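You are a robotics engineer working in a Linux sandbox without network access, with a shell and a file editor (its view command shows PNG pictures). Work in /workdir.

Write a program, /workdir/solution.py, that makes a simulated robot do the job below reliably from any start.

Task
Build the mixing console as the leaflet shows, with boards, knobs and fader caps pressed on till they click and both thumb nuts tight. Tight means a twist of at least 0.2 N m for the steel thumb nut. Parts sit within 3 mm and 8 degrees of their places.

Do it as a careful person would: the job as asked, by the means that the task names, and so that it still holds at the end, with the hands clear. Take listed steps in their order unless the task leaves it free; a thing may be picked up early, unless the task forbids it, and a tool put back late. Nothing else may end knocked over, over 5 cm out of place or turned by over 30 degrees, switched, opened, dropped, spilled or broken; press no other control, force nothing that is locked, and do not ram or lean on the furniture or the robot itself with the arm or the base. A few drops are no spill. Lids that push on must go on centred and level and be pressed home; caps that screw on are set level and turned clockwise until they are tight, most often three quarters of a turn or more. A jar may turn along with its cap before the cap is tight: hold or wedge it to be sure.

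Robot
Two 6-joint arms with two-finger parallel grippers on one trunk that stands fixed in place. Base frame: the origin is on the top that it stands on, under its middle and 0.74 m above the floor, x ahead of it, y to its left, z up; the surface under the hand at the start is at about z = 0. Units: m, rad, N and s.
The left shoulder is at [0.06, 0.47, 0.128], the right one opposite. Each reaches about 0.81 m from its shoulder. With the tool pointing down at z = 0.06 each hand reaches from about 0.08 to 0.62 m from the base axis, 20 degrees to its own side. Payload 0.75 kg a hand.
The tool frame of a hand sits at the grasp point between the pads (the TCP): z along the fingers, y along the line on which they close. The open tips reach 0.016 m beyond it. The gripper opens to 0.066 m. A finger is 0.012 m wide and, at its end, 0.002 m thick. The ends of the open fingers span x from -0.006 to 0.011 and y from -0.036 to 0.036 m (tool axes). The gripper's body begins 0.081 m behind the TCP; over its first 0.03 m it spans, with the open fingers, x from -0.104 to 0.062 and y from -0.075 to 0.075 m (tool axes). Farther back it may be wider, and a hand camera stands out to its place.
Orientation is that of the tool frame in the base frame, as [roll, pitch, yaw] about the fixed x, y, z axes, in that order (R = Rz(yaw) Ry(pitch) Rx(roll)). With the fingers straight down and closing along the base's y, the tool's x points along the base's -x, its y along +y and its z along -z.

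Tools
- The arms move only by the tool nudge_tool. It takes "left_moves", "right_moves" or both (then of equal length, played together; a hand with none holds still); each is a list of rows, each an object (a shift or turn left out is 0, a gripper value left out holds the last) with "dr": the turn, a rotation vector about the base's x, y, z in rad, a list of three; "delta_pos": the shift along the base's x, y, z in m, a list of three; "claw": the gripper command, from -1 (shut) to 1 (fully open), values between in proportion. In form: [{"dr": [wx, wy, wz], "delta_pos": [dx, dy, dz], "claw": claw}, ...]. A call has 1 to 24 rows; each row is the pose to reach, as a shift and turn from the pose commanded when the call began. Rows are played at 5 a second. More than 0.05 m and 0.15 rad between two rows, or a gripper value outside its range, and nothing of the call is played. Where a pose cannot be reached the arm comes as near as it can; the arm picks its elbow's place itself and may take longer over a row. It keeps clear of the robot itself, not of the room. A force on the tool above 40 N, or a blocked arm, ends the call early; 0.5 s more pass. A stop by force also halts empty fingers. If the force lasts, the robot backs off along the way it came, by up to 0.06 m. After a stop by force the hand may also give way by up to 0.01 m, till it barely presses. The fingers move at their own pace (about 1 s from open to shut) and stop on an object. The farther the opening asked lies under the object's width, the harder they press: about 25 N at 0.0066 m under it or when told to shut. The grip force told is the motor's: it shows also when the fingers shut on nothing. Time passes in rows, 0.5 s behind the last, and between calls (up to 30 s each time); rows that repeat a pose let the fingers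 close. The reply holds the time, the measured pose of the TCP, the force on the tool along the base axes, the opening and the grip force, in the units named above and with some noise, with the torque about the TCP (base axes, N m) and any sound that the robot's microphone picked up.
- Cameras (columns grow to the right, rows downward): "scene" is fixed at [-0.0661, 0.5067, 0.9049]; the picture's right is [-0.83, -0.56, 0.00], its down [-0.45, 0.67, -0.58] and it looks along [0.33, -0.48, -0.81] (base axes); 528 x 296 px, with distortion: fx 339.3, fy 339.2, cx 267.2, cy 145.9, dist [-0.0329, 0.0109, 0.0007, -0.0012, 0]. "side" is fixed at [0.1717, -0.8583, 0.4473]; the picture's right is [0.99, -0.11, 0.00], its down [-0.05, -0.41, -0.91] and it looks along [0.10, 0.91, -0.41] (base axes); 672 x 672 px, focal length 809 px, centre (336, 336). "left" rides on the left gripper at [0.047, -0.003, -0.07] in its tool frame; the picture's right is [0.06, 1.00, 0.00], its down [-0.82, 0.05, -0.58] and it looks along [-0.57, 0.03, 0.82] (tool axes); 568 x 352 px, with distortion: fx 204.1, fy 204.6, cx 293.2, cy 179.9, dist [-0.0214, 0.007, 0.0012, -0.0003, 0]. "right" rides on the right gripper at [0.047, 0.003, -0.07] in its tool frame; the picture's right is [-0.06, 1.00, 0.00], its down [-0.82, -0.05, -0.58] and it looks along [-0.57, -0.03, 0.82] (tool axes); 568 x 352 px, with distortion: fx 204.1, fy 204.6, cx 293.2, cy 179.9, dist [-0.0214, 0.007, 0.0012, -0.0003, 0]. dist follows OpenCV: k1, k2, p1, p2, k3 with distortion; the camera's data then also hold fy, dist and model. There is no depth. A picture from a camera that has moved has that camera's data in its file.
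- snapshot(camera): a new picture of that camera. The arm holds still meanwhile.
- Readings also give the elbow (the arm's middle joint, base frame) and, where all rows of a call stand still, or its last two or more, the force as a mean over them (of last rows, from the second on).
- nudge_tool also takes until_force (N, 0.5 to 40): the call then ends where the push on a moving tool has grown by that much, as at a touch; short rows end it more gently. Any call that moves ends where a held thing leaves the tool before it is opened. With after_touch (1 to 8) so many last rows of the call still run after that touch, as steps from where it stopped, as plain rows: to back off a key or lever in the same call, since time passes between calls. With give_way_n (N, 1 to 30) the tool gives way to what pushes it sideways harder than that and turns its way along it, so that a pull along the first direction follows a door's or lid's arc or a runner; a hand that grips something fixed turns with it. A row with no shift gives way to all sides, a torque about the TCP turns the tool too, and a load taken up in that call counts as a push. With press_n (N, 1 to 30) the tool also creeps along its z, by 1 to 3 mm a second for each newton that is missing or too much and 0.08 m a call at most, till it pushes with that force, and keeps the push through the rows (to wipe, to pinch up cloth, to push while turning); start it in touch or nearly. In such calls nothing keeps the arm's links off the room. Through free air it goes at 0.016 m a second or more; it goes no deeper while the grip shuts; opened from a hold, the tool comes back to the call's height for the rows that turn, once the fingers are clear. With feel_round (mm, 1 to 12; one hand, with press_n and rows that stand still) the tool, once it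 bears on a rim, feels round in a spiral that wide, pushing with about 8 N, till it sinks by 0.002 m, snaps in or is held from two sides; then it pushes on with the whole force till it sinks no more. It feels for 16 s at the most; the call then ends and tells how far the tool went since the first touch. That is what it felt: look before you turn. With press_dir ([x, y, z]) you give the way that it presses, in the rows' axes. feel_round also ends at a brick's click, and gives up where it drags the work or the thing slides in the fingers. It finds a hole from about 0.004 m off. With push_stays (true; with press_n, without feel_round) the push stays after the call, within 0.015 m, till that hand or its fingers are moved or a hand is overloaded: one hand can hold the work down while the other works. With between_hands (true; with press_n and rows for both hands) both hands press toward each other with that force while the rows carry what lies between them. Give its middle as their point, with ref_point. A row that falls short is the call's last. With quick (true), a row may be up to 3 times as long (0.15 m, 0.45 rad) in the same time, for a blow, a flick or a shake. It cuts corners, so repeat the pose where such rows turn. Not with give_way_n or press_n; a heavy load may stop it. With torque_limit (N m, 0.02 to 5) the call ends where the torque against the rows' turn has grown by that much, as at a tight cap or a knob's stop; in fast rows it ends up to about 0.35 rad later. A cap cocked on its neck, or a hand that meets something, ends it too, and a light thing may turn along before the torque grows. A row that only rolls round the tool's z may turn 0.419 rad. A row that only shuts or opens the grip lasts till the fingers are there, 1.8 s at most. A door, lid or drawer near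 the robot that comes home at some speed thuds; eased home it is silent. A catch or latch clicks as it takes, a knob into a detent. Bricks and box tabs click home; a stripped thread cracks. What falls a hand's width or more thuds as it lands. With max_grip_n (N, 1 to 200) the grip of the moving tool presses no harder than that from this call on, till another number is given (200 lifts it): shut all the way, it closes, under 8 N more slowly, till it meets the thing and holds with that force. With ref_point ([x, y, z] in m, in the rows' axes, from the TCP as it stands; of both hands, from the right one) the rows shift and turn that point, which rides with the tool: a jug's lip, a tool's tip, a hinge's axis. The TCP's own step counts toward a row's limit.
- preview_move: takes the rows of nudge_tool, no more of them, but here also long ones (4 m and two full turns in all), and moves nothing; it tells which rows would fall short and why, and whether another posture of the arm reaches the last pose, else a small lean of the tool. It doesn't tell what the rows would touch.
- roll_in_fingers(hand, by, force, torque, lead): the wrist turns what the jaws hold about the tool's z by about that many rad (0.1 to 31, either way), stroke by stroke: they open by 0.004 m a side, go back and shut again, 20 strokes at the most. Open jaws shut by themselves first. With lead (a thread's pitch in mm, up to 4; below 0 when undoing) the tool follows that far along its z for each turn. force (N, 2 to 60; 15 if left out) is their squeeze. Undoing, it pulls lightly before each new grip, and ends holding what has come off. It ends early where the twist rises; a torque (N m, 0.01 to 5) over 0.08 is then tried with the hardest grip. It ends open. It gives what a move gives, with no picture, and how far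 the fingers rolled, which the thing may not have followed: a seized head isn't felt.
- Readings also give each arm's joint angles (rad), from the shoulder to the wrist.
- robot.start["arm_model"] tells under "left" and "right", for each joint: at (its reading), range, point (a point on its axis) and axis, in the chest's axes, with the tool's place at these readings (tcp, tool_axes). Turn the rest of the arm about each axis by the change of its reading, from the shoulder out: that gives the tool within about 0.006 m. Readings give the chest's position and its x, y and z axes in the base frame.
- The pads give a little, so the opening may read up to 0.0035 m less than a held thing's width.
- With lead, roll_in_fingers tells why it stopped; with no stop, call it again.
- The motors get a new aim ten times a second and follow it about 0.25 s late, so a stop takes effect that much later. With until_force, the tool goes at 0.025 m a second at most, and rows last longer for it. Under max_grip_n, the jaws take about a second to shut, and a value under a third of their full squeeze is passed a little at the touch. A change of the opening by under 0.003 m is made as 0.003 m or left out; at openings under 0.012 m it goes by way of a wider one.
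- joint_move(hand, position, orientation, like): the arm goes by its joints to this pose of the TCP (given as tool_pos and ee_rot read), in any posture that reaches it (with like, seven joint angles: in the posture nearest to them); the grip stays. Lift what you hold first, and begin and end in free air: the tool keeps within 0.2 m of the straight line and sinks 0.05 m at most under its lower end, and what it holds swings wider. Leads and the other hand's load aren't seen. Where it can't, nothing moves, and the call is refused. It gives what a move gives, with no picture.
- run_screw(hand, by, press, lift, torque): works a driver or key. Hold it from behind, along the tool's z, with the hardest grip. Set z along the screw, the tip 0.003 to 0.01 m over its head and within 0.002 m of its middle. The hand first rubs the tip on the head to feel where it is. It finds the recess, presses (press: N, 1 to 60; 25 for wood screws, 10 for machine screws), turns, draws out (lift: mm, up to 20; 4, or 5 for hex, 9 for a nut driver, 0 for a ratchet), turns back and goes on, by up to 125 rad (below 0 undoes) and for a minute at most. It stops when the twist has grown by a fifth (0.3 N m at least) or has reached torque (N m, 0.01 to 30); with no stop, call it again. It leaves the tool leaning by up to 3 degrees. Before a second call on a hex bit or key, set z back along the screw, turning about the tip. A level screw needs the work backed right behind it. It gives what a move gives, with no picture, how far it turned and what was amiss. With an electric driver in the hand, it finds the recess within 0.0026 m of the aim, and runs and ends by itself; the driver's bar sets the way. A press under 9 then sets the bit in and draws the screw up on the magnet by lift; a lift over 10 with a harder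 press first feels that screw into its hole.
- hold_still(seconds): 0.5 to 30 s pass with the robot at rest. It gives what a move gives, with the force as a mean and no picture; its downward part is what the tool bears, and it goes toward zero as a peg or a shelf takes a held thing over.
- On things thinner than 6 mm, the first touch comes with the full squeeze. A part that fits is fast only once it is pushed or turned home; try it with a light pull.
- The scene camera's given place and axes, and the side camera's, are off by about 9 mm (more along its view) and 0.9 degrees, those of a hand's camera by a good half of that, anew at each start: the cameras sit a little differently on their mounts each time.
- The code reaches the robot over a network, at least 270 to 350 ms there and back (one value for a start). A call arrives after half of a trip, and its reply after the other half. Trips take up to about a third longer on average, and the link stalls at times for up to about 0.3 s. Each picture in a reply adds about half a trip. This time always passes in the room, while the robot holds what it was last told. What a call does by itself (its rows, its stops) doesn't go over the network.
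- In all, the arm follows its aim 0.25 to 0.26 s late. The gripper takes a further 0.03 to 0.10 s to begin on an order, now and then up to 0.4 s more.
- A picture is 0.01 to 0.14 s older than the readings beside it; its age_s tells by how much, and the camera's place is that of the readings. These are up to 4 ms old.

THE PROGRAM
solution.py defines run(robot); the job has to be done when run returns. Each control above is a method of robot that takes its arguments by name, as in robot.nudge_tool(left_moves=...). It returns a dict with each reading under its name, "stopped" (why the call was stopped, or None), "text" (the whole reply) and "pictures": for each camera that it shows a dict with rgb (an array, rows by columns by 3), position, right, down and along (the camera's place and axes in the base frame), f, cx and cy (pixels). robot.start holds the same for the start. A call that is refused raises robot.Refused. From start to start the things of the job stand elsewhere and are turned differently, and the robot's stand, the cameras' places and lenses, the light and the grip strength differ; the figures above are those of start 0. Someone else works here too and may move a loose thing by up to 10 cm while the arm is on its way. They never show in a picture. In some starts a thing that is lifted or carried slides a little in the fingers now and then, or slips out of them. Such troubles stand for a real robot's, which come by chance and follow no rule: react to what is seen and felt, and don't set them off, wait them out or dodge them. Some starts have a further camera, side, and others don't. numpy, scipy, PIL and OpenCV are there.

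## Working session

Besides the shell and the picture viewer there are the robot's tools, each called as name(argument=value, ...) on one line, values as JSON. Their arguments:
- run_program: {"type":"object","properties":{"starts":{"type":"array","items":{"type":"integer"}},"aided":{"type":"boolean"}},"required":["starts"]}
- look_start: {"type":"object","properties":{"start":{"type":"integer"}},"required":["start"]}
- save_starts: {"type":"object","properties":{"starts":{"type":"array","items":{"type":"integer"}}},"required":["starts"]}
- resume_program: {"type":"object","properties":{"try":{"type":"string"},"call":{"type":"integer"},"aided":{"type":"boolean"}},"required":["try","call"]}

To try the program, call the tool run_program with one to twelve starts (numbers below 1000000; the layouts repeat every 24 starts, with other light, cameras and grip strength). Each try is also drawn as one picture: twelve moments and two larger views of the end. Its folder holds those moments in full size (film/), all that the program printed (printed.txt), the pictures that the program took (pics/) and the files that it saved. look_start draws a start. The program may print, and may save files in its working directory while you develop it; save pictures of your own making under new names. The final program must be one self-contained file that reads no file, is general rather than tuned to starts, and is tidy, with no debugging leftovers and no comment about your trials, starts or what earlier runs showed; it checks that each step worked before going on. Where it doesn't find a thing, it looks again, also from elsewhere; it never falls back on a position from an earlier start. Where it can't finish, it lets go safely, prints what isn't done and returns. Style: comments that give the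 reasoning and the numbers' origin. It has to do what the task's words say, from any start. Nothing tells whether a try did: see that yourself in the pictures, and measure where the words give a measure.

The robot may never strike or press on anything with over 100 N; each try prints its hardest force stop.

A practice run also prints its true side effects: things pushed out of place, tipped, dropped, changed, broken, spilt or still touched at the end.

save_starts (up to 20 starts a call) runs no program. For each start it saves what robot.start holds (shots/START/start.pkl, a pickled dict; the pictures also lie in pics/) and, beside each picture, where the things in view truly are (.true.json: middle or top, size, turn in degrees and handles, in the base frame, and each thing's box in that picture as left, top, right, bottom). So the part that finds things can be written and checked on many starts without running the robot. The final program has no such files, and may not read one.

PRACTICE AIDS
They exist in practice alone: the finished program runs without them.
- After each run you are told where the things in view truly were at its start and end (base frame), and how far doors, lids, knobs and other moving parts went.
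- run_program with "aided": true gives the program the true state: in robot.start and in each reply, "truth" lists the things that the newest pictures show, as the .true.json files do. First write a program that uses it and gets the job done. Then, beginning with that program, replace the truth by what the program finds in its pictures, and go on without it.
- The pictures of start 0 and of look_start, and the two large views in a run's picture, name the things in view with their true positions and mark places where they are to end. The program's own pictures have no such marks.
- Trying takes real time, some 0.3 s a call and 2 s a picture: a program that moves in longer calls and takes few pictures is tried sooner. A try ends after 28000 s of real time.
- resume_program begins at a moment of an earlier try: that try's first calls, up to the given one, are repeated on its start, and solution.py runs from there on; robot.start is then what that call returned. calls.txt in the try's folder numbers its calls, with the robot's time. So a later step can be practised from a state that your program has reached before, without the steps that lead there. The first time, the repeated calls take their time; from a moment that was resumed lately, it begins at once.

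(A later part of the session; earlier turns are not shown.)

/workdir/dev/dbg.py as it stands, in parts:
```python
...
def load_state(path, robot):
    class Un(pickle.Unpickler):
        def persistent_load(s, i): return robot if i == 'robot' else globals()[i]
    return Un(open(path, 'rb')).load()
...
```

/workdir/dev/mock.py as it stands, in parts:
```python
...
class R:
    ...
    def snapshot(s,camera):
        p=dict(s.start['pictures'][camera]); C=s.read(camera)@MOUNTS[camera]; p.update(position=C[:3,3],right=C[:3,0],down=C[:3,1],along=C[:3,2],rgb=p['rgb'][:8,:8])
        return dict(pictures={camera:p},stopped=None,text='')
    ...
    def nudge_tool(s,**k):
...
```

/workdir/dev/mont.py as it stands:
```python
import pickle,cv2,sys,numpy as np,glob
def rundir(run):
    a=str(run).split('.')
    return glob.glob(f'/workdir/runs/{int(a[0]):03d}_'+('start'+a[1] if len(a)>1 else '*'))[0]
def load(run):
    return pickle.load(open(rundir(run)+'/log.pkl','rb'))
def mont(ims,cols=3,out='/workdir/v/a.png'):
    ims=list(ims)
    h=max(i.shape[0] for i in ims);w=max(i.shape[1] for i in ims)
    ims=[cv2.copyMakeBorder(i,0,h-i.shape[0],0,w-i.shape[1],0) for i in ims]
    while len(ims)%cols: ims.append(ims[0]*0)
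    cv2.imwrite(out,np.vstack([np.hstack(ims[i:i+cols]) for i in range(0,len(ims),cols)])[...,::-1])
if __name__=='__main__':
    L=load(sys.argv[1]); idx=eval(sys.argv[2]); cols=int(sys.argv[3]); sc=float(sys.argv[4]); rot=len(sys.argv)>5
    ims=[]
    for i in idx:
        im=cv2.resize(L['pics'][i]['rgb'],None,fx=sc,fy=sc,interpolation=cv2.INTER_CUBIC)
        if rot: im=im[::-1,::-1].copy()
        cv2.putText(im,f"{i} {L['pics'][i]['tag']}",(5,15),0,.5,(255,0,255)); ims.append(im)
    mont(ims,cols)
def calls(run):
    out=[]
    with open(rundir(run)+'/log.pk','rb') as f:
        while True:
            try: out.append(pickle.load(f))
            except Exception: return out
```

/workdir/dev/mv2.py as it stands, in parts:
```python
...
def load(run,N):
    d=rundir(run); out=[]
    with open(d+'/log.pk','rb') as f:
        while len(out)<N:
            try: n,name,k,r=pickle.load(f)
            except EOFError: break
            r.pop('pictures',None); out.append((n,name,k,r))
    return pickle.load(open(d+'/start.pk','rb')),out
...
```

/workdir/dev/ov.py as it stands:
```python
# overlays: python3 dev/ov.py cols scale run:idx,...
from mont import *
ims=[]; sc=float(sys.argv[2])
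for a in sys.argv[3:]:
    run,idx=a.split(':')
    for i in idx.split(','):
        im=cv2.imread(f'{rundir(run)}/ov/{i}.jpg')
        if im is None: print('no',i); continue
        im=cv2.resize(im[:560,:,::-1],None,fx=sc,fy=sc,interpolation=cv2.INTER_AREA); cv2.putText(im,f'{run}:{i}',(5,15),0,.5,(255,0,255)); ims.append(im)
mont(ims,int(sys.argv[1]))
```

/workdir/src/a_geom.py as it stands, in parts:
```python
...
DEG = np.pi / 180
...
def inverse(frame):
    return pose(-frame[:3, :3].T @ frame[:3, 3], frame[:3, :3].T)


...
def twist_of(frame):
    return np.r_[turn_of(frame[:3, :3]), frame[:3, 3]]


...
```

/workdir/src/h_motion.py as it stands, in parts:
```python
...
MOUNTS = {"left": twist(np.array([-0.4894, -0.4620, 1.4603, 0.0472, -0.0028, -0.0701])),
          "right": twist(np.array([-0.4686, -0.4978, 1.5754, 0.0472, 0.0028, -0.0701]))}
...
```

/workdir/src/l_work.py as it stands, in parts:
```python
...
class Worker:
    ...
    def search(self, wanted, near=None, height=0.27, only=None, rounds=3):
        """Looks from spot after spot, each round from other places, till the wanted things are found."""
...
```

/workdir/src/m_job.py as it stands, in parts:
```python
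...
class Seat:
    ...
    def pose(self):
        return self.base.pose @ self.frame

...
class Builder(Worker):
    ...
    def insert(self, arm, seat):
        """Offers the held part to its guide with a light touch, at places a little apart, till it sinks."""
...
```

```bash
cd /workdir && W=130 ./nt 30.77 265 420 'found|CHECK shut'; W=130 ./nt 24.66 262 380 'found|CHECK shut'; W=130 ./nt 14.2 355 400 'found|shut'; python3 - <<'E'
import glob,re,numpy as np
for f in sorted(glob.glob('/workdir/runs/0[23]*/notes.txt')):
    if not re.search('0(21|24|26|30)_',f): continue
    out=[];cur=None
    for l in open(f):
        if 'CHECK shut' in l: cur=[l.split('shut ')[1].split(' est')[0].split()[-1],[]]; out.append(cur)
        elif 'inhand' in l and cur: cur[1].append([float(x) for x in l.split('[')[2].split(']')[0].split()])
        elif 'SETBACK' in l and 'left the' in l: cur[0]+='!OUT'
    s=[]
    for i,(k,v) in enumerate(out):
        v=np.array(v).reshape(-1,6)
        if '!' in k or len(v) and (abs(v[:,5]).max()>2 or abs(v[:,3]).max()>2.3): s.append(f"{i}:{k} z{v[:4,5].round(1).tolist()} x{v[-1:,3].round(1).tolist()}")
    if s: print(f.split('/')[3][1:],*s)
E
```

```text
275 CHECK shut nut est [467.6 -185.7 7.] true-est [-4.6 6.7 -0.] yaw -9.45 -66.0 tilt 0.0 0
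384 CHECK found nut est [406.1 -162.9 7.] true-est [-5.1 4.9 -0.] yaw 15.78 -83.0 tilt 0.0 0
392 CHECK shut nut est [406. -163. 7.] true-est [-5. 5. -0.] yaw 15.78 -83.0 tilt 0.0 0
413 CHECK shut nut est [160.7 -0.2 7.] true-est [-6.7 2.2 -0.] yaw 58.13 -42.0 tilt 0.0 0
271 CHECK shut nut est [482.6 -216.5 7.] true-est [4.4 -2.5 -0.] yaw -12.73 -94.0 tilt 0.0 0
353 CHECK found nut est [272.9 -173.4 7.] true-est [1.1 -4.6 -0.] yaw -1.05 -89.0 tilt 0.0 0
361 CHECK shut nut est [273. -173.8 7.] true-est [1. -4.2 -0.] yaw -1.05 -89.0 tilt 0.0 0
365 shut 24.2
365 CHECK shut nut est [381.4 -82. 7.] true-est [1.6 -2. -0.] yaw 15.46 -90.0 tilt 0.0 0
374 shut 24.5
374 CHECK shut nut est [385.7 -264.4 7.] true-est [0.3 -3.6 -0.] yaw -9.48 -88.0 tilt 0.0 0
21_start49 5:plate!OUT z[1.6] x[0.3]
21_start55 2:board z[0.3, 4.5, 4.5] x[0.6]
21_start57 2:board z[8.8, 8.7, 8.6, 8.6] x[-2.8] 5:board z[-1.0, 2.3, 2.4, 2.4] x[1.6]
21_start59 3:board z[-0.7, 0.1, 3.0, 3.2] x[0.7]
21_start62 1:board z[0.8, 1.0, 1.1, 2.4] x[-1.3] 5:plate z[0.6, 3.5, 3.5, 3.5] x[0.1] 6:plate!OUT z[0.2, 0.2, 5.2, 5.1] x[0.9]
21_start63 2:board z[-0.6, 2.2, 2.2, 2.3] x[0.3] 5:plate!OUT z[0.9] x[0.6] 11:knob z[1.1, 1.5, 1.7, 3.1] x[-1.9] 13:knob z[0.6, 0.8, 1.1, 2.7] x[-1.9]
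24_start54 8:nut z[-2.8, -2.9, -2.9, -3.0] x[0.3]
24_start61 14:cap z[0.7, 0.8, 0.9, 1.8] x[-1.1]
24_start66 2:board z[-0.3, 2.6, 2.6, 2.6] x[0.4] 6:nut!OUT z[-0.5] x[-0.3]
30_start77 7:nut!OUT z[-0.0] x[-1.4]
30_start78 1:board z[-0.4, -0.9, -1.1, -1.3] x[4.3]
30_start86 4:board z[3.0, 3.2, 3.1, 3.2] x[0.9] 13:cap z[-0.2, 3.3, 3.7, 3.7] x[-0.6]
30_start87 6:nut!OUT z[-0.2] x[-0.1]
```

```bash
cd /workdir && python3 - <<'E'
import pickle
f=open('/workdir/runs/030_start87/log.pk','rb'); L={}
while 1:
    n,name,k,r=pickle.load(f)
    if n>=235: L[n]=(name,k); print(n,name,r.get('time_s'),r.get('right_tool_pos'),r.get('right_ee_rot'),r.get('right_opening'),r.get('heard'))
    if n==241: break
pickle.dump(L,open('/tmp/L.pk','wb'))
E
cat > solution.py <<'E'
import numpy as np, pickle
def run(robot):
    L=pickle.load(open('/tmp/L.pk','rb'))
    def truth(r):
        t=robot.snapshot(camera='right')['truth']
        print(r['time_s'],r['right_tool_pos'],r['right_opening'],r['right_force'],(r['stopped'] or '')[:20],[(x['centre'],x['tilt']) for x in t if 'nut' in x['name']])
    for n in (237,238): r=getattr(robot,L[n][0])(**L[n][1]); truth(r)
    for i in range(9): truth(robot.nudge_tool(right_moves=[{'delta_pos':[0,0,.005]}]))
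E
```

```text
235 nudge_tool 450.0 [0.4155, -0.2601, 0.0218] [-3.114, -0.007, -2.418] 0.0382 None
236 nudge_tool 451.6 [0.4152, -0.26, 0.0202] [-3.119, -0.011, -2.416] 0.0382 None
237 nudge_tool 453.0 [0.4157, -0.2605, 0.0202] [-3.115, -0.01, -2.416] 0.0241 None
238 nudge_tool 455.6 [0.4145, -0.261, 0.0495] [-3.117, -0.016, -2.419] 0.0241 None
239 snapshot None None None None None
240 nudge_tool 458.1 [0.4127, -0.2608, 0.0898] [-3.115, -0.017, -2.418] 0.0 None
241 nudge_tool 459.1 [0.4128, -0.261, 0.0899] [-3.117, -0.018, -2.417] 0.0 None
```

resume_program(try="030_start87", call=236, aided=true)

```text
start 87: the program ran to its end; ended at 471 s after 22 calls; force stops 0; side effects: none; picture: runs/031_start87/film.png
truly, at the start (base frame, m): console case middle [0.266, 0.038, 0.024], turned -85.0 degrees; needle meter middle [0.447, -0.336, 0.011], turned -60.0 degrees; faceplate middle [0.263, 0.353, 0.014], turned -76.0 degrees; red channel board middle [0.201, -0.216, 0.016], turned -92.0 degrees; yellow channel board middle [0.231, -0.162, 0.016], turned -91.0 degrees; green channel board middle [0.256, -0.279, 0.016], turned -93.0 degrees; blue channel board middle [0.251, -0.377, 0.016], turned -109.0 degrees; steel thumb nut middle [0.45, -0.189, 0.007], turned -113.0 degrees; steel thumb nut middle [0.414, -0.26, 0.007], turned -124.0 degrees; red fader cap middle [0.405, -0.111, 0.007], turned -78.0 degrees; console knob middle [0.397, 0.179, 0.009], turned -110.0 degrees; yellow fader cap middle [0.364, -0.298, 0.007], turned -80.0 degrees; console knob middle [0.449, 0.387, 0.009], turned -99.0 degrees; green fader cap middle [0.409, -0.015, 0.007], turned -63.0 degrees; console knob middle [0.423, 0.27, 0.009], turned -101.0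 degrees; blue fader cap middle [0.369, -0.24, 0.007], turned -95.0 degrees
truly, at the end (base frame, m): console case middle [0.266, 0.038, 0.024], turned -85.0 degrees; needle meter middle [0.323, 0.042, 0.017], turned -85.0 degrees; faceplate middle [0.266, 0.038, 0.042], turned -86.0 degrees; red channel board middle [0.243, 0.096, 0.028], turned -86.0 degrees; yellow channel board middle [0.246, 0.056, 0.028], turned -85.0 degrees; green channel board middle [0.25, 0.016, 0.028], turned -86.0 degrees; blue channel board middle [0.253, -0.023, 0.028], turned -85.0 degrees; steel thumb nut middle [0.515, -0.214, 0.007], turned -121.0 degrees; steel thumb nut middle [0.44, -0.297, 0.007], turned -167.0 degrees; red fader cap middle [0.405, -0.111, 0.007], turned -78.0 degrees; console knob middle [0.397, 0.179, 0.009], turned -110.0 degrees; yellow fader cap middle [0.364, -0.298, 0.007], turned -80.0 degrees; console knob middle [0.449, 0.387, 0.009], turned -99.0 degrees; green fader cap middle [0.409, -0.015, 0.007], turned -63.0 degrees; console knob middle [0.423, 0.27, 0.009], turned -101.0 degrees; blue fader cap middle [0.369, -0.24, 0.007], turned -95.0 degrees
453.0 [0.4153, -0.2606, 0.0202] 0.0241 [0.3, -0.8, -0.5]  [([0.515, -0.214, 0.007], 0), ([0.415, -0.261, 0.007], 0)]
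456.0 [0.4152, -0.2612, 0.0492] 0.0241 [1.1, 1.2, -1.0]  [([0.515, -0.214, 0.007], 0), ([0.415, -0.262, 0.036], 0)]
457.5 [0.4152, -0.2612, 0.0494] 0.0241 [1.7, 1.5, -1.5]  [([0.515, -0.214, 0.007], 0), ([0.415, -0.261, 0.036], 0)]
459.0 [0.4133, -0.262, 0.0501] 0.0241 [1.4, 0.7, -2.5]  [([0.515, -0.214, 0.007], 0), ([0.413, -0.263, 0.037], 1)]
460.5 [0.4125, -0.2628, 0.0542] 0.0241 [-0.1, 0.2, -4.1]  [([0.515, -0.214, 0.007], 0), ([0.412, -0.263, 0.041], 1)]
462.1 [0.4127, -0.2625, 0.0592] 0.0241 [-0.4, 0.8, -3.9]  [([0.515, -0.214, 0.007], 0), ([0.412, -0.263, 0.046], 1)]
463.6 [0.4142, -0.2616, 0.064] 0.0241 [-0.5, -0.8, -4.8]  [([0.515, -0.214, 0.007], 0), ([0.413, -0.262, 0.051], 1)]
465.2 [0.4149, -0.2616, 0.0685] 0.0241 [0.2, -0.9, -3.9]  [([0.515, -0.214, 0.007], 0), ([0.414, -0.262, 0.055], 1)]
466.8 [0.4148, -0.2613, 0.0737] 0.0252 [-1.0, -0.1, -3.6]  [([0.515, -0.214, 0.007], 0), ([0.44, -0.297, 0.007], 180)]
468.6 [0.415, -0.261, 0.0759] 0.0 [-1.7, -0.9, 0.0] stopped in row 1 (ri [([0.515, -0.214, 0.007], 0), ([0.44, -0.297, 0.007], 180)]
470.1 [0.4139, -0.2617, 0.0769] 0.0 [-3.1, -1.3, -1.2]  [([0.515, -0.214, 0.007], 0), ([0.44, -0.297, 0.007], 180)]
```

```bash
cd /workdir && python3 - <<'E'
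import pickle
f=open('/workdir/runs/030_start78/log.pk','rb'); last=None
try:
  while 1:
    n,name,k,r=pickle.load(f)
    for t in r.get('truth') or []:
        if 'case' in t['name']:
            v=(t['centre'][:2],t['yaw'])
            if v!=last: print(n,v,end='; ')
            last=v
except EOFError: pass
E
echo; W=130 ./nt 30.78 672 790 'SETB|PECK|SLID|SEAT|PLAN|press|SAID'; W=130 ./nt 30.78 0 790 'CHECK seated|SLID'; cd dev; python3 ov.py 2 0.6 30.78:626,672
```

```text
1 ([0.323, 0.03], -91.0); 432 ([0.323, 0.031], -91.0); 438 ([0.322, 0.031], -90.0); 443 ([0.321, 0.032], -90.0); 449 ([0.32, 0.033], -89.0); 456 ([0.319, 0.033], -89.0); 463 ([0.318, 0.034], -88.0); 471 ([0.317, 0.034], -88.0); 478 ([0.316, 0.035], -87.0); 
678 PECK knob [0.8 -0.8] [1.3 -2.] [0.2 0.2 0.1 0.1 -0.1 11.2] [-0.1 0.1]
684 PECK knob [-0.8 0.8] [-0.7 1.1] [0.2 -0.3 -0.2 2. -2.1 11.3] [-2. 2.]
691 PECK knob [1.6 0.] [1.5 -0.2] [0.1 -0. 0.1 0.6 1. 11.3] [1. 0.6]
699 PECK knob [-1.6 0.] [-1.8 0.2] [-0.2 -0.1 0.1 1.1 -2.4 11.1] [-2.3 1.1]
706 PECK knob [0. 1.6] [0.1 1.9] [0.3 0.2 0.1 2.8 -0.9 11.2] [-0.9 2.8]
711 PECK knob [0. -1.6] [-0.1 -1.8] [0.2 0.4 0. -1.2 0.1 11.6] [0.2 -1.2]
713 SETBACK the knob doesn't go in
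722 PLAN knob 0.2 left open 32.0 grip 0.16 margin 0.45 0.49 None
740 SLID case 0.87 0.86 3.22 [-0.1 -0. 0.2 -2.4 1.8 -0.1]
748 PECK knob [0. 0.] [-0.4 0.] [0.8 0.9 0.2 0.7 -0.3 5.3] [0.3 -0.8]
751 press 16 [0.2 -1.5 12.6] [335.7 -19.4 56.1] 0
752 SAID None | heard: snap {'heard': 'snap'}
752 press 20 [3.5 -6. 18.7] [335.9 -19.6 53.8] 1
758 SEATED blue board's knob True True [0. 0. -0. 0. 0.2 0.]
758 SEAT red fader cap
758 PLAN red cap 0.66 right open 35.9 grip 0.31 margin 0.38 0.4 None
781 PECK cap [0. 0.] [0.2 -0.] [0.6 0.8 -0.2 0.4 -0. 1.3] [-0.4 -0.]
783 press 10 [-1.7 -3.2 6.3] [273.6 91.4 54.6] 0
784 SAID None | heard: snap {'heard': 'snap'}
784 press 15 [-1.4 -1. 12.8] [273.3 91.2 53.3] 1
790 SEATED red fader cap True True [0. -0. -0. -0. -0.1 -0.]
790 SEAT yellow fader cap
790 PLAN yellow cap 0.22 right open 27.8 grip 0.16 margin 0.44 0.47 None
64 CHECK seated meter est [380.9 29. 16.5] true-est [1.1 1. 0.5] yaw -91.1 -91.0 tilt 0.06 0
81 SLID red board 0.97 0.96 7.86 [0.2 -0.1 0.7 -0.3 4.4 -0.]
111 CHECK seated red board est [305.1 91.7 28.] true-est [1.9 -0.7 -0.] yaw -90.99 -91.0 tilt 0.05 0
144 CHECK seated yellow board est [304.4 51.7 28.] true-est [1.6 -0.7 0.] yaw -90.96 -91.0 tilt 0.03 0
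183 CHECK seated green board est [303.6 11.7 28.] true-est [1.4 -0.7 -0.] yaw -90.99 -91.0 tilt 0.07 0
217 CHECK seated blue board est [302.8 -28.4 28.] true-est [1.2 -0.6 0.] yaw -90.88 -91.0 tilt 0.03 0
231 SLID plate 0.91 0.91 8.7 [-0.1 0.5 0.1 -0.2 -0.2 -1.2]
253 CHECK seated plate est [322.5 30.7 41.4] true-est [0.5 -0.7 0.6] yaw -91.21 -91.0 tilt 0.11 0
279 CHECK seated nut est [263. -68.2 42.9] true-est [0. -0.8 0.1] yaw 28.85 -88.0 tilt 0.05 0
364 CHECK seated nut est [263.1 -68.1 37.1] true-est [-0.1 -0.9 -0.1] yaw 28.81 -157.0 tilt 0.14 0
419 CHECK seated nut est [382.3 129.5 43.] true-est [0.7 -0.5 0.] yaw 88.83 -16.0 tilt 0.03 0
434 SLID case 0.94 0.94 3.36 [-0.3 -0.2 0.3 -2.2 -1.3 0.5]
445 SLID case 0.97 0.96 5.37 [-0.3 -0.2 0.8 -1.1 -1.9 0.3]
458 SLID case 0.97 0.97 3.06 [-0.2 -0.1 0.9 -0.4 -1.3 0.2]
473 SLID case 0.96 0.96 3.84 [-0.1 -0.1 0.7 -1. -1.6 0.2]
521 CHECK seated nut est [369.6 139.3 37.3] true-est [0.4 -2.3 -0.3] yaw 92.28 -35.0 tilt 0.01 0
550 CHECK seated knob est [327.1 96.7 40.7] true-est [-0.1 -1.7 0.3] yaw 2.41 -100.0 tilt 0.05 0
580 CHECK seated knob est [329.1 56.8 40.6] true-est [-0.1 -1.8 0.4] yaw -27.41 -70.0 tilt 0.05 0
611 CHECK seated knob est [330.7 16.3 40.6] true-est [-1.7 38.7 0.4] yaw -27.49 -70.0 tilt 0.1 0
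624 SLID case 0.92 0.93 4.77 [0. 0.1 -0.1 2. -2.2 0.7]
740 SLID case 0.87 0.86 3.22 [-0.1 -0. 0.2 -2.4 1.8 -0.1]
758 CHECK seated knob est [333. -23. 40.6] true-est [-0. -1. 0.4] yaw -27.19 -135.0 tilt 0.09 0
790 CHECK seated red cap est [273. 93.6 38.3] true-est [0. -0.6 0.7] yaw 92.63 -88.0 tilt 0.1 0
```

View /workdir/v/a.png

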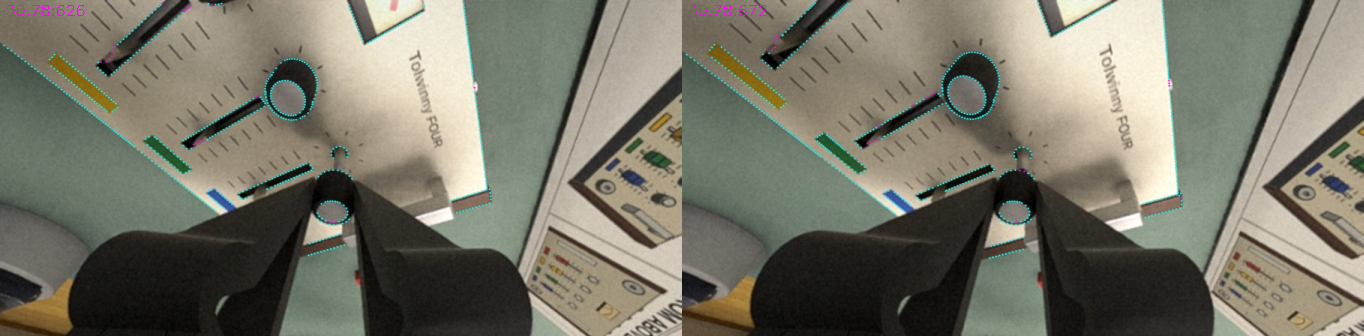

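```bash
cd /workdir/dev && cat lib.py | head -30; python3 - <<'E'
import sys; sys.path.insert(0,'/workdir')
import solution as S
from solution import *
for n in (611,713,758):
    job=S.load_state(f'/workdir/runs/030_start78/st/{n}.pk',None)
    s=[s for s in job.seats if s.name=="blue board's knob"][0]
    print(n,twist_of(s.base.frame)*U,s.frame[:3,3]*1e3,s.pose[:3,3]*1e3,twist_of(job.case.pose)*U, 'cam',twist_of(inverse(MOUNTS['left'])@job.arms[0].camera.frame)*U,'j',job.arms[0].joints.errors/DEG)
    print([ (np.round(x[0],1).tolist()) for x in job.case.shape.solids if x[2] and abs(x[1][0]-4.4)<.01 or x[2] and abs(x[1][0]-9)<.01])
E
W=130 ../nt 30.78 611 632 'inhand';W=130 ../nt 30.78 722 750 'inhand|CHECK|look'
```

```text
import os
os.environ["OMP_NUM_THREADS"]=os.environ["OPENBLAS_NUM_THREADS"]="1"
import sys,glob,os,pickle
sys.path.insert(0,'/workdir/dev')
from mont import *
for f in sorted(glob.glob('/workdir/src/[a-y]_*.py')): exec(compile(open(f).read(),f,'exec'))
exec(compile(open('/workdir/dev/dbg.py').read(),'/workdir/dev/dbg.py','exec'))
np.set_printoptions(precision=3,suppress=True,linewidth=200)
from scipy.optimize import least_squares
def campose(p):
    R=np.array([p['right'],p['down'],p['along']]).T; u,_,v=np.linalg.svd(R); return pose(p['position'],u@v)
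def toolpose(r,h): return pose(r[h+'_tool_pos'],Rotation.from_euler('xyz',r[h+'_ee_rot']).as_matrix())
SH={'left':np.array([.06,.47,.128]),'right':np.array([.06,-.47,.128])}
U=np.r_[[1/DEG]*3,[1e3]*3]
621 inhand knob [-0.1 0. -0. 1.1 -0. 0.7] [1.5 0.2 0.6] 16.8
624 inhand knob [-0.1 -0. -0. 1.2 -0. 0.7] [0.1 0. 0.3] 16.8
626 inhand knob [-0.1 0.1 0. 1.2 0. 0.8] [-0.1 0. 0.5] 16.8
632 inhand knob [-0.2 0.2 0. 1.2 0. 0.8] [-0.1 0. 0.4] 16.8
728 look knob 1.00/36 1.4;
731 look knob 1.00/62 0.4;
735 CHECK shut knob est [518.4 290.1 8.5] true-est [0.6 -1.1 0.5] yaw 17.38 -93.0 tilt 0.0 0
737 look knob 1.00/39 2.1;
737 inhand knob [-0.1 0.2 -0.2 1.4 0.1 1.6] [1.9 -0.5 0.5] 16.8
737 CHECK held knob est [517.7 292.1 37.] true-est [1.3 -2.1 1.] yaw 17.5 -94.0 tilt 0.41 0
740 look case 0.86/571 3.0; knob 0.97/39 0.2;
740 inhand knob [-0. -0.1 -0.2 1.6 0.1 1.6] [0.2 -0. 0.1] 16.8
740 CHECK held knob est [330. -24.5 79.] true-est [0. -1.5 -0.] yaw -27.61 -139.0 tilt 0.32 0
742 look case 0.86/556 0.1; knob 0.94/38 0.1;
742 inhand knob [-0. -0.3 -0.2 1.6 0. 1.6] [0.1 -0. 0.1] 16.8
742 CHECK held knob est [332.3 -22.2 63.] true-est [-0.3 -0.8 0.] yaw -27.5 -138.0 tilt 0.49 0
749 look case 0.84/606 0.4; knob 1.00/39 0.1;
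749 inhand knob [-0. -0.3 -0.2 1.7 0. 1.6] [0.1 0. 0.] 16.8
749 CHECK held knob est [333.3 -22.6 45.5] true-est [-0.3 -1.4 0.5] yaw -27.11 -138.0 tilt 1.42 1Traceback (most recent call last):
  File "<stdin>", line 5, in <module>
AttributeError: module 'solution' has no attribute 'load_state'
```

```bash
cd /workdir; ./mkrel; wc -l solution.py src/*.py; cat mk mkrel; ls runs | tail -20
```

```text
2004 solution.py
  2004 solution.py
   102 src/a_geom.py
   120 src/b_shape.py
    88 src/c_parts.py
   223 src/d_view.py
    45 src/e_fingers.py
    39 src/f_arm.py
   123 src/g_belief.py
   258 src/h_motion.py
   152 src/i_spot.py
   198 src/j_sight.py
   224 src/k_plan.py
   185 src/l_work.py
   285 src/m_job.py
  4046 total
#!/bin/bash
# dev build; optional JSON config
cd /workdir; (echo 'import os; os.environ["OMP_NUM_THREADS"] = os.environ["OPENBLAS_NUM_THREADS"] = "1"'; cat src/[a-y]_*.py dev/dbg.py) > solution.py; echo "${1:-{\}}" > cfg.json; python3 -m py_compile solution.py
#!/bin/bash
# clean build
cd /workdir; cat src/[a-y]_*.py | grep -v '#DEV$' | sed 's/^#REL//' > solution.py; python3 -m py_compile solution.py; wc -l solution.py
025_start75
025_start79
025_start82
026_start75
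027_start75
028_start75
029_start75
030_start73
030_start74
030_start76
030_start77
030_start78
030_start80
030_start81
030_start83
030_start84
030_start85
030_start86
030_start87
031_start87
```

```bash
cd /workdir; cat src/a_geom.py src/b_shape.py src/c_parts.py
```

```text
import collections
import itertools

import cv2
import numpy as np
from scipy.spatial.transform import Rotation

MM = 1e-3
DEG = np.pi / 180
HANDS = ("left", "right")
UP = np.array([0.0, 0.0, 1.0])


# ---------------------------------------------------------------------------
# Poses. A pose is a 4x4 matrix; a small change of pose is a 6-vector: a
# rotation vector, then a shift.
# ---------------------------------------------------------------------------

def turn(vector):
    return Rotation.from_rotvec(vector).as_matrix()


def turn_of(matrix):
    return Rotation.from_matrix(matrix).as_rotvec()


def pose(place=(0, 0, 0), axes=None, yaw=0.0):
    result = np.eye(4)
    result[:3, :3] = turn(UP * yaw) if axes is None else axes
    result[:3, 3] = place
    return result


def inverse(frame):
    return pose(-frame[:3, :3].T @ frame[:3, 3], frame[:3, :3].T)


def apply(frame, points):
    return np.asarray(points, float) @ frame[:3, :3].T + frame[:3, 3]


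def twist(change):
    return pose(change[3:], turn(change[:3]))


def twist_of(frame):
    return np.r_[turn_of(frame[:3, :3]), frame[:3, 3]]


def adjoint(frame):
    """Takes a small change given in the frame's own axes to its parent's."""
    result = np.zeros((6, 6))
    result[:3, :3] = result[3:, 3:] = frame[:3, :3]
    result[3:, :3] = np.cross(frame[:3, 3], frame[:3, :3].T).T
    return result


def carried(covariance, frame):
    """Takes the covariance of such a change to the parent's axes."""
    return adjoint(frame) @ covariance @ adjoint(frame).T


def step_between(start, end):
    """The turn and shift, along the room's axes, that take one pose to another."""
    return np.r_[turn_of(end[:3, :3] @ start[:3, :3].T), end[:3, 3] - start[:3, 3]]


def stepped(frame, step):
    return pose(frame[:3, 3] + step[3:], turn(step[:3]) @ frame[:3, :3])


def raised(frame, height):
    return pose(frame[:3, 3] + UP * height, frame[:3, :3])


def yaw_of(frame):
    return np.arctan2(frame[1, 0] - frame[0, 1], frame[0, 0] + frame[1, 1])


def tilt_of(frame):
    return np.arccos(np.clip(frame[2, 2], -1, 1))


def wrap(angle, period=2 * np.pi):
    return (angle + period / 2) % period - period / 2


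def norm(vectors):
    return np.linalg.norm(vectors, axis=-1)


def grid(low, high, step):
    """Points on the table, centred between two corners."""
    lines = [(a + b) / 2 + step * (np.arange(int((b - a) / step) + 1) - int((b - a) / step) / 2)
             for a, b in zip(low[:2], high[:2])]
    return np.stack(np.meshgrid(*lines, [0.0], indexing="ij"), axis=-1)[:, :, 0]


def spread(degrees, millimetres):
    """Covariance of a pose from its deviations (one number, or one for each axis)."""
    return np.diag(np.r_[np.ones(3) * degrees * DEG, np.ones(3) * millimetres * MM] ** 2)


# ---------------------------------------------------------------------------
# Shapes: upright boxes and cylinders with a colour for top and sides.
# ---------------------------------------------------------------------------

def box(x, y, width, depth, foot, top, colour, side=None, traced=True, is_round=False):
    """A solid in mm. One that isn't traced only hides what lies behind it."""
    if side is None:
        side = 0.5 * np.array(colour)  # the light comes from above
    return ((x, y, (foot + top) / 2), (width / 2, depth / 2, (top - foot) / 2),
            is_round, colour, side, traced)


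def cylinder(x, y, diameter, foot, top, colour, side=None, traced=True):
    return box(x, y, diameter, diameter, foot, top, colour, side, traced, True)


def patch(x, y, width, depth, level, colour, traced=True):
    """A print or a hole: a solid too thin to have sides."""
    return box(x, y, width, depth, level, level + 0.02, colour, colour, traced)


def disc(x, y, diameter, level, colour, traced=True):
    return cylinder(x, y, diameter, level, level + 0.02, colour, colour, traced)


class Shape:
    def __init__(self, solids, shiny=False, gloss=None):
        self.solids = solids
        self.gloss = gloss  # the colour that the lamp's glare washes out
        self.shiny = shiny  # bright in the open, but dark where it mirrors the hand
        middle, half, self.round, self.top, self.side, self.traced = (
            np.array(column) for column in zip(*solids))
        self.middle, self.half = middle * MM, half * MM
        self.low = (self.middle - self.half).min(axis=0)
        self.high = (self.middle + self.half).max(axis=0)
        self.centre = (self.low + self.high) / 2
        self.radius = norm(self.high - self.centre)
        self.corners = np.array(list(itertools.product(*zip(self.low, self.high))))
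        self.fixed_edges = self._join(
            edge for index in np.flatnonzero(self.traced) for edge in self._rims(index))
        # Points all over it, for keeping the hands clear.
        skin = [edge[0][::4] for index in np.flatnonzero(self.half[:, 2] > 0.1 * MM) for edge in self._rims(index)]
        skin += [grid(middle - half, middle + half, 0.015).reshape(-1, 3) + UP * (middle + half)
                 for middle, half in zip(self.middle[~self.round], self.half[~self.round])]
        self.skin = np.vstack(skin)

    def joined(self, other, place):
        """This shape with another at a place in it. A shiny one's colours are too unsure to trace."""
        return Shape(self.solids + [(middle + place / MM, *rest, traced and not other.shiny)
                                    for middle, *rest, traced in other.solids])

    @staticmethod
    def _join(edges):
        return [np.concatenate(column) for column in zip(*edges)]

    @staticmethod
    def _line(index, middle, along, half):
        """Points 1 mm apart, their directions, their solid, their number on the edge."""
        count = max(1, int(2 * half / MM) - 1)
        steps = np.arange(count) - (count - 1) / 2
        return (middle + np.outer(steps * MM, along), np.tile(along, (count, 1)),
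                np.full(count, index), np.arange(count))

    def _rims(self, index):
        middle, half, axes = self.middle[index], self.half[index], np.eye(3)
        levels = (1, -1) if half[2] > 0.1 * MM else (1,)
        for level in levels:
            centre = middle + UP * level * half[2]
            if self.round[index]:
                count = int(2 * np.pi * half[0] / MM)
                angle = np.arange(count) * 2 * np.pi / count
                out = np.c_[np.cos(angle), np.sin(angle), np.zeros(count)]
                yield centre + out * half[0], np.cross(UP, out), np.full(count, index), np.arange(count)
                continue
            for axis, sign in itertools.product((0, 1), (1, -1)):
                yield self._line(index, centre + sign * half * axes[1 - axis], axes[axis], half[axis])
        if not self.round[index] and half[2] > 2 * MM:
            for signs in itertools.product((1, -1), (1, -1), (0,)):
                yield self._line(index, middle + half * signs, UP, half[2])

    def edges(self, eye):
        """All edges, with the cylinders' outlines as they lie when seen from the eye."""
        edges = [self.fixed_edges]
        for index in np.flatnonzero(self.traced & self.round & (self.half[:, 2] > 2 * MM)):
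            away, radius = (eye - self.middle[index])[:2], self.half[index, 0]
            if norm(away) > radius:
                for sign in (1, -1):
                    angle = np.arctan2(away[1], away[0]) + sign * np.arccos(radius / norm(away))
                    middle = self.middle[index] + radius * np.array([np.cos(angle), np.sin(angle), 0])
                    edges.append(self._line(index, middle, UP, self.half[index, 2]))
        return self._join(edges)

    def cast(self, eye, rays):
        """For each ray the multiple of it at which it meets the shape, and the colour there."""
        depth, colour = np.full(len(rays), np.inf), np.zeros((len(rays), 3))
        rays = np.where(np.abs(rays) < 1e-9, 1e-9, rays)
        offset = self.middle - eye
        # Only a ray that meets a solid's bounding sphere gets the exact test.
        along = (rays / norm(rays)[:, None]) @ offset.T
        ray, solid = np.nonzero(along ** 2 > norm(offset) ** 2 - norm(self.half) ** 2)
        if not len(ray):
            return depth, colour
        way, offset, half = rays[ray], offset[solid], self.half[solid]
        enter, leave = offset / way - half / np.abs(way), offset / way + half / np.abs(way)
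        wall_in, wall_out = enter[:, :2].max(axis=1), leave[:, :2].min(axis=1)
        flat = (way[:, :2] ** 2).sum(axis=1)
        nearest = (way[:, :2] * offset[:, :2]).sum(axis=1) / flat
        chord = nearest ** 2 - ((offset[:, :2] ** 2).sum(axis=1) - half[:, 0] ** 2) / flat
        chord = np.sign(chord) * np.sqrt(np.abs(chord))
        wall_in = np.where(self.round[solid], nearest - chord, wall_in)
        wall_out = np.where(self.round[solid], nearest + chord, wall_out)
        first = np.maximum(wall_in, enter[:, 2])
        hits = np.flatnonzero((first <= np.minimum(wall_out, leave[:, 2])) & (first > 0))
        hits = hits[np.argsort(-first[hits])]  # the nearest hit is written last
        on_top = (enter[hits, 2] >= wall_in[hits]) & (way[hits, 2] < 0)
        depth[ray[hits]] = first[hits]
        colour[ray[hits]] = np.where(on_top[:, None], self.top[solid[hits]], self.side[solid[hits]])
        return depth, colour



# ---------------------------------------------------------------------------
# The kit, measured from close pictures (mm). Each part has its origin under
# its middle, x to the right and y towards the back of the finished console.
# ---------------------------------------------------------------------------

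COLOURS = {"red": (195, 55, 50), "yellow": (225, 185, 45), "green": (45, 135, 65), "blue": (50, 90, 185)}
LANES = dict(zip(COLOURS, (-60, -20, 20, 60)))  # the leaflet's order, from the left
STUDS = ((100, -58), (-100, 58))
HANDLES = ((103, 28), (-103, -28))
BLACK, WHITE, STEEL, SLATE = (35, 35, 35), (235, 235, 230), (190, 190, 190), (62, 62, 68)
FLOOR, BOARD_LEVEL, PLATE_LEVEL = 6, 12, 28  # the heights in the case at which parts rest
PIN_TOP, LEVER_TOP, SHAFT_TOP, STUD_TOP = 21, 30, 32, 48
BOARD_Y, METER_Y = -18, 58  # in the case
LEVER_Y, SHAFT_Y = -22, 32  # on a board


def case_shape():
    solids = [box(0, 0, 244, 163, 0, FLOOR, SLATE, traced=False)]
    for name, x in LANES.items():
        solids += [patch(x, BOARD_Y, 26.3, 72.3, 6.3, COLOURS[name]), box(x, -1, 19.7, 5.9, 6.3, 11.5, (55, 55, 55))]
        for y in (BOARD_Y - 48, BOARD_Y + 48):
            solids += [cylinder(x + side, y, 8, FLOOR, BOARD_LEVEL, (200, 160, 65), (60, 45, 20)) for side in (11, -11)]
            solids.append(cylinder(x - 11, y, 4, BOARD_LEVEL, PIN_TOP, (90, 80, 70), (70, 55, 40), False))
    frame = dict(foot=FLOOR, top=11.7, colour=(55, 55, 55), side=(20, 20, 20))
    for side, stud in zip((1, -1), STUDS):
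        solids += [box(side * 126.9, 0, 11.4, 167.2, 0, 30.2, (120, 85, 70), (50, 35, 25)),
                   box(0, side * 81, 242, 2.9, 0, PLATE_LEVEL, SLATE),
                   cylinder(*stud, 6, PLATE_LEVEL, STUD_TOP - 1, STEEL, (150, 145, 135), False),
                   cylinder(*stud, 13, FLOOR, PLATE_LEVEL, (170, 165, 155), (55, 55, 52)),
                   box(side * 26.1, METER_Y, 2.9, 37, **frame)]
        solids += [box(side * 15, METER_Y + y, 21, 2.9, **frame) for y in (17, -17)]
    solids.append(cylinder(-99, -50, 33, FLOOR, 22, (175, 100, 50), (70, 35, 15), False))
    solids += [cylinder(99, y, 13.6, FLOOR, 24.6, (55, 60, 115), (20, 20, 50)) for y in (35, 56)]
    return Shape(solids)


def plate_shape():
    hole = (75, 90, 82)
    solids = [box(0, 0, 240.2, 165.2, 0, 2, (215, 210, 190)), patch(0, METER_Y, 41.9, 23.9, 2, hole)]
    for name, x in LANES.items():
        solids += [patch(x, -31, 5, 53.8, 2, hole), disc(x, BOARD_Y + SHAFT_Y, 8.8, 2, hole),
                   patch(x, -71, 23.9, 7.9, 2, COLOURS[name])]
    for stud, (x, y) in zip(STUDS, HANDLES):
        # The polished handles mirror what is round them, so their edges aren't used.
        solids += [disc(*stud, 7, 2, hole), box(x, y, 10.5, 64, 16.5, 27, STEEL, (140, 138, 128), False)]
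        solids += [box(x, y + end, 8, 8, 2, 16.5, STEEL, (140, 138, 128), False) for end in (27, -27)]
    return Shape(solids)


def board_shape(colour):
    return Shape([box(0, 0, 34, 108, 0, 1.6, colour),
                  disc(-11, 48, 4.8, 1.6, (95, 115, 100)), disc(-11, -48, 4.8, 1.6, (95, 115, 100)),
                  box(0, -13, 12, 58, 1.6, 12.6, (215, 215, 215), 0.6 * np.array(colour) + 20),
                  patch(0, -13, 2, 50, 12.6, BLACK),
                  box(0, LEVER_Y, 1.7, 8, 12.6, LEVER_TOP - 0.7, STEEL, (110, 108, 90)),
                  box(0, SHAFT_Y, 13.7, 13.7, 1.6, 12.4, (45, 80, 65)),
                  cylinder(0, SHAFT_Y, 6, 12.4, SHAFT_TOP, STEEL, (150, 150, 145), False),
                  box(4, 46, 9.8, 5.8, 1.6, 3.6, (50, 50, 50))], gloss=colour)


def meter_shape():
    return Shape([box(0, 0, 48, 29.8, 0, 21.1, (50, 48, 48)), patch(0, 2.3, 42.9, 20.2, 21.1, (240, 230, 185)),
                  patch(11, 5, 8, 3, 21.12, COLOURS["red"], False)])


def cap_shape(colour):
    return Shape([box(0, 0, 13.8, 21.9, 0, 12.5, colour, 0.62 * np.array(colour) - 12),
                  patch(0, 0, 12.3, 1.8, 12.5, WHITE)], gloss=colour)


def knob_shape():
    return Shape([cylinder(0, 0, 18, 0, 14.8, BLACK, (28, 28, 28)), cylinder(0, 0, 16.4, 14.8, 17, BLACK, BLACK),
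                  disc(0, 0, 12.8, 17, (175, 175, 175))])


def nut_shape():
    return Shape([cylinder(0, 0, 24.2, 4, 14, (205, 203, 200), (80, 90, 82)),
                  cylinder(0, 0, 16, 0, 4, STEEL, (50, 60, 50), False), disc(0, 0, 6.2, 14, BLACK)], shiny=True)


def leaflet_shape():
    """An A3 card. Only its lower part is traced: the rest is seen against the wall."""
    return Shape([box(0, 148.5, 420, 297, -2, 0, WHITE, WHITE, False), patch(0, 50, 420, 100, 0, WHITE)])


LEAFLET_REST = pose([0, -0.04, 0.004], turn([60 * DEG, 0, 0]))  # it leans back on its easel
```

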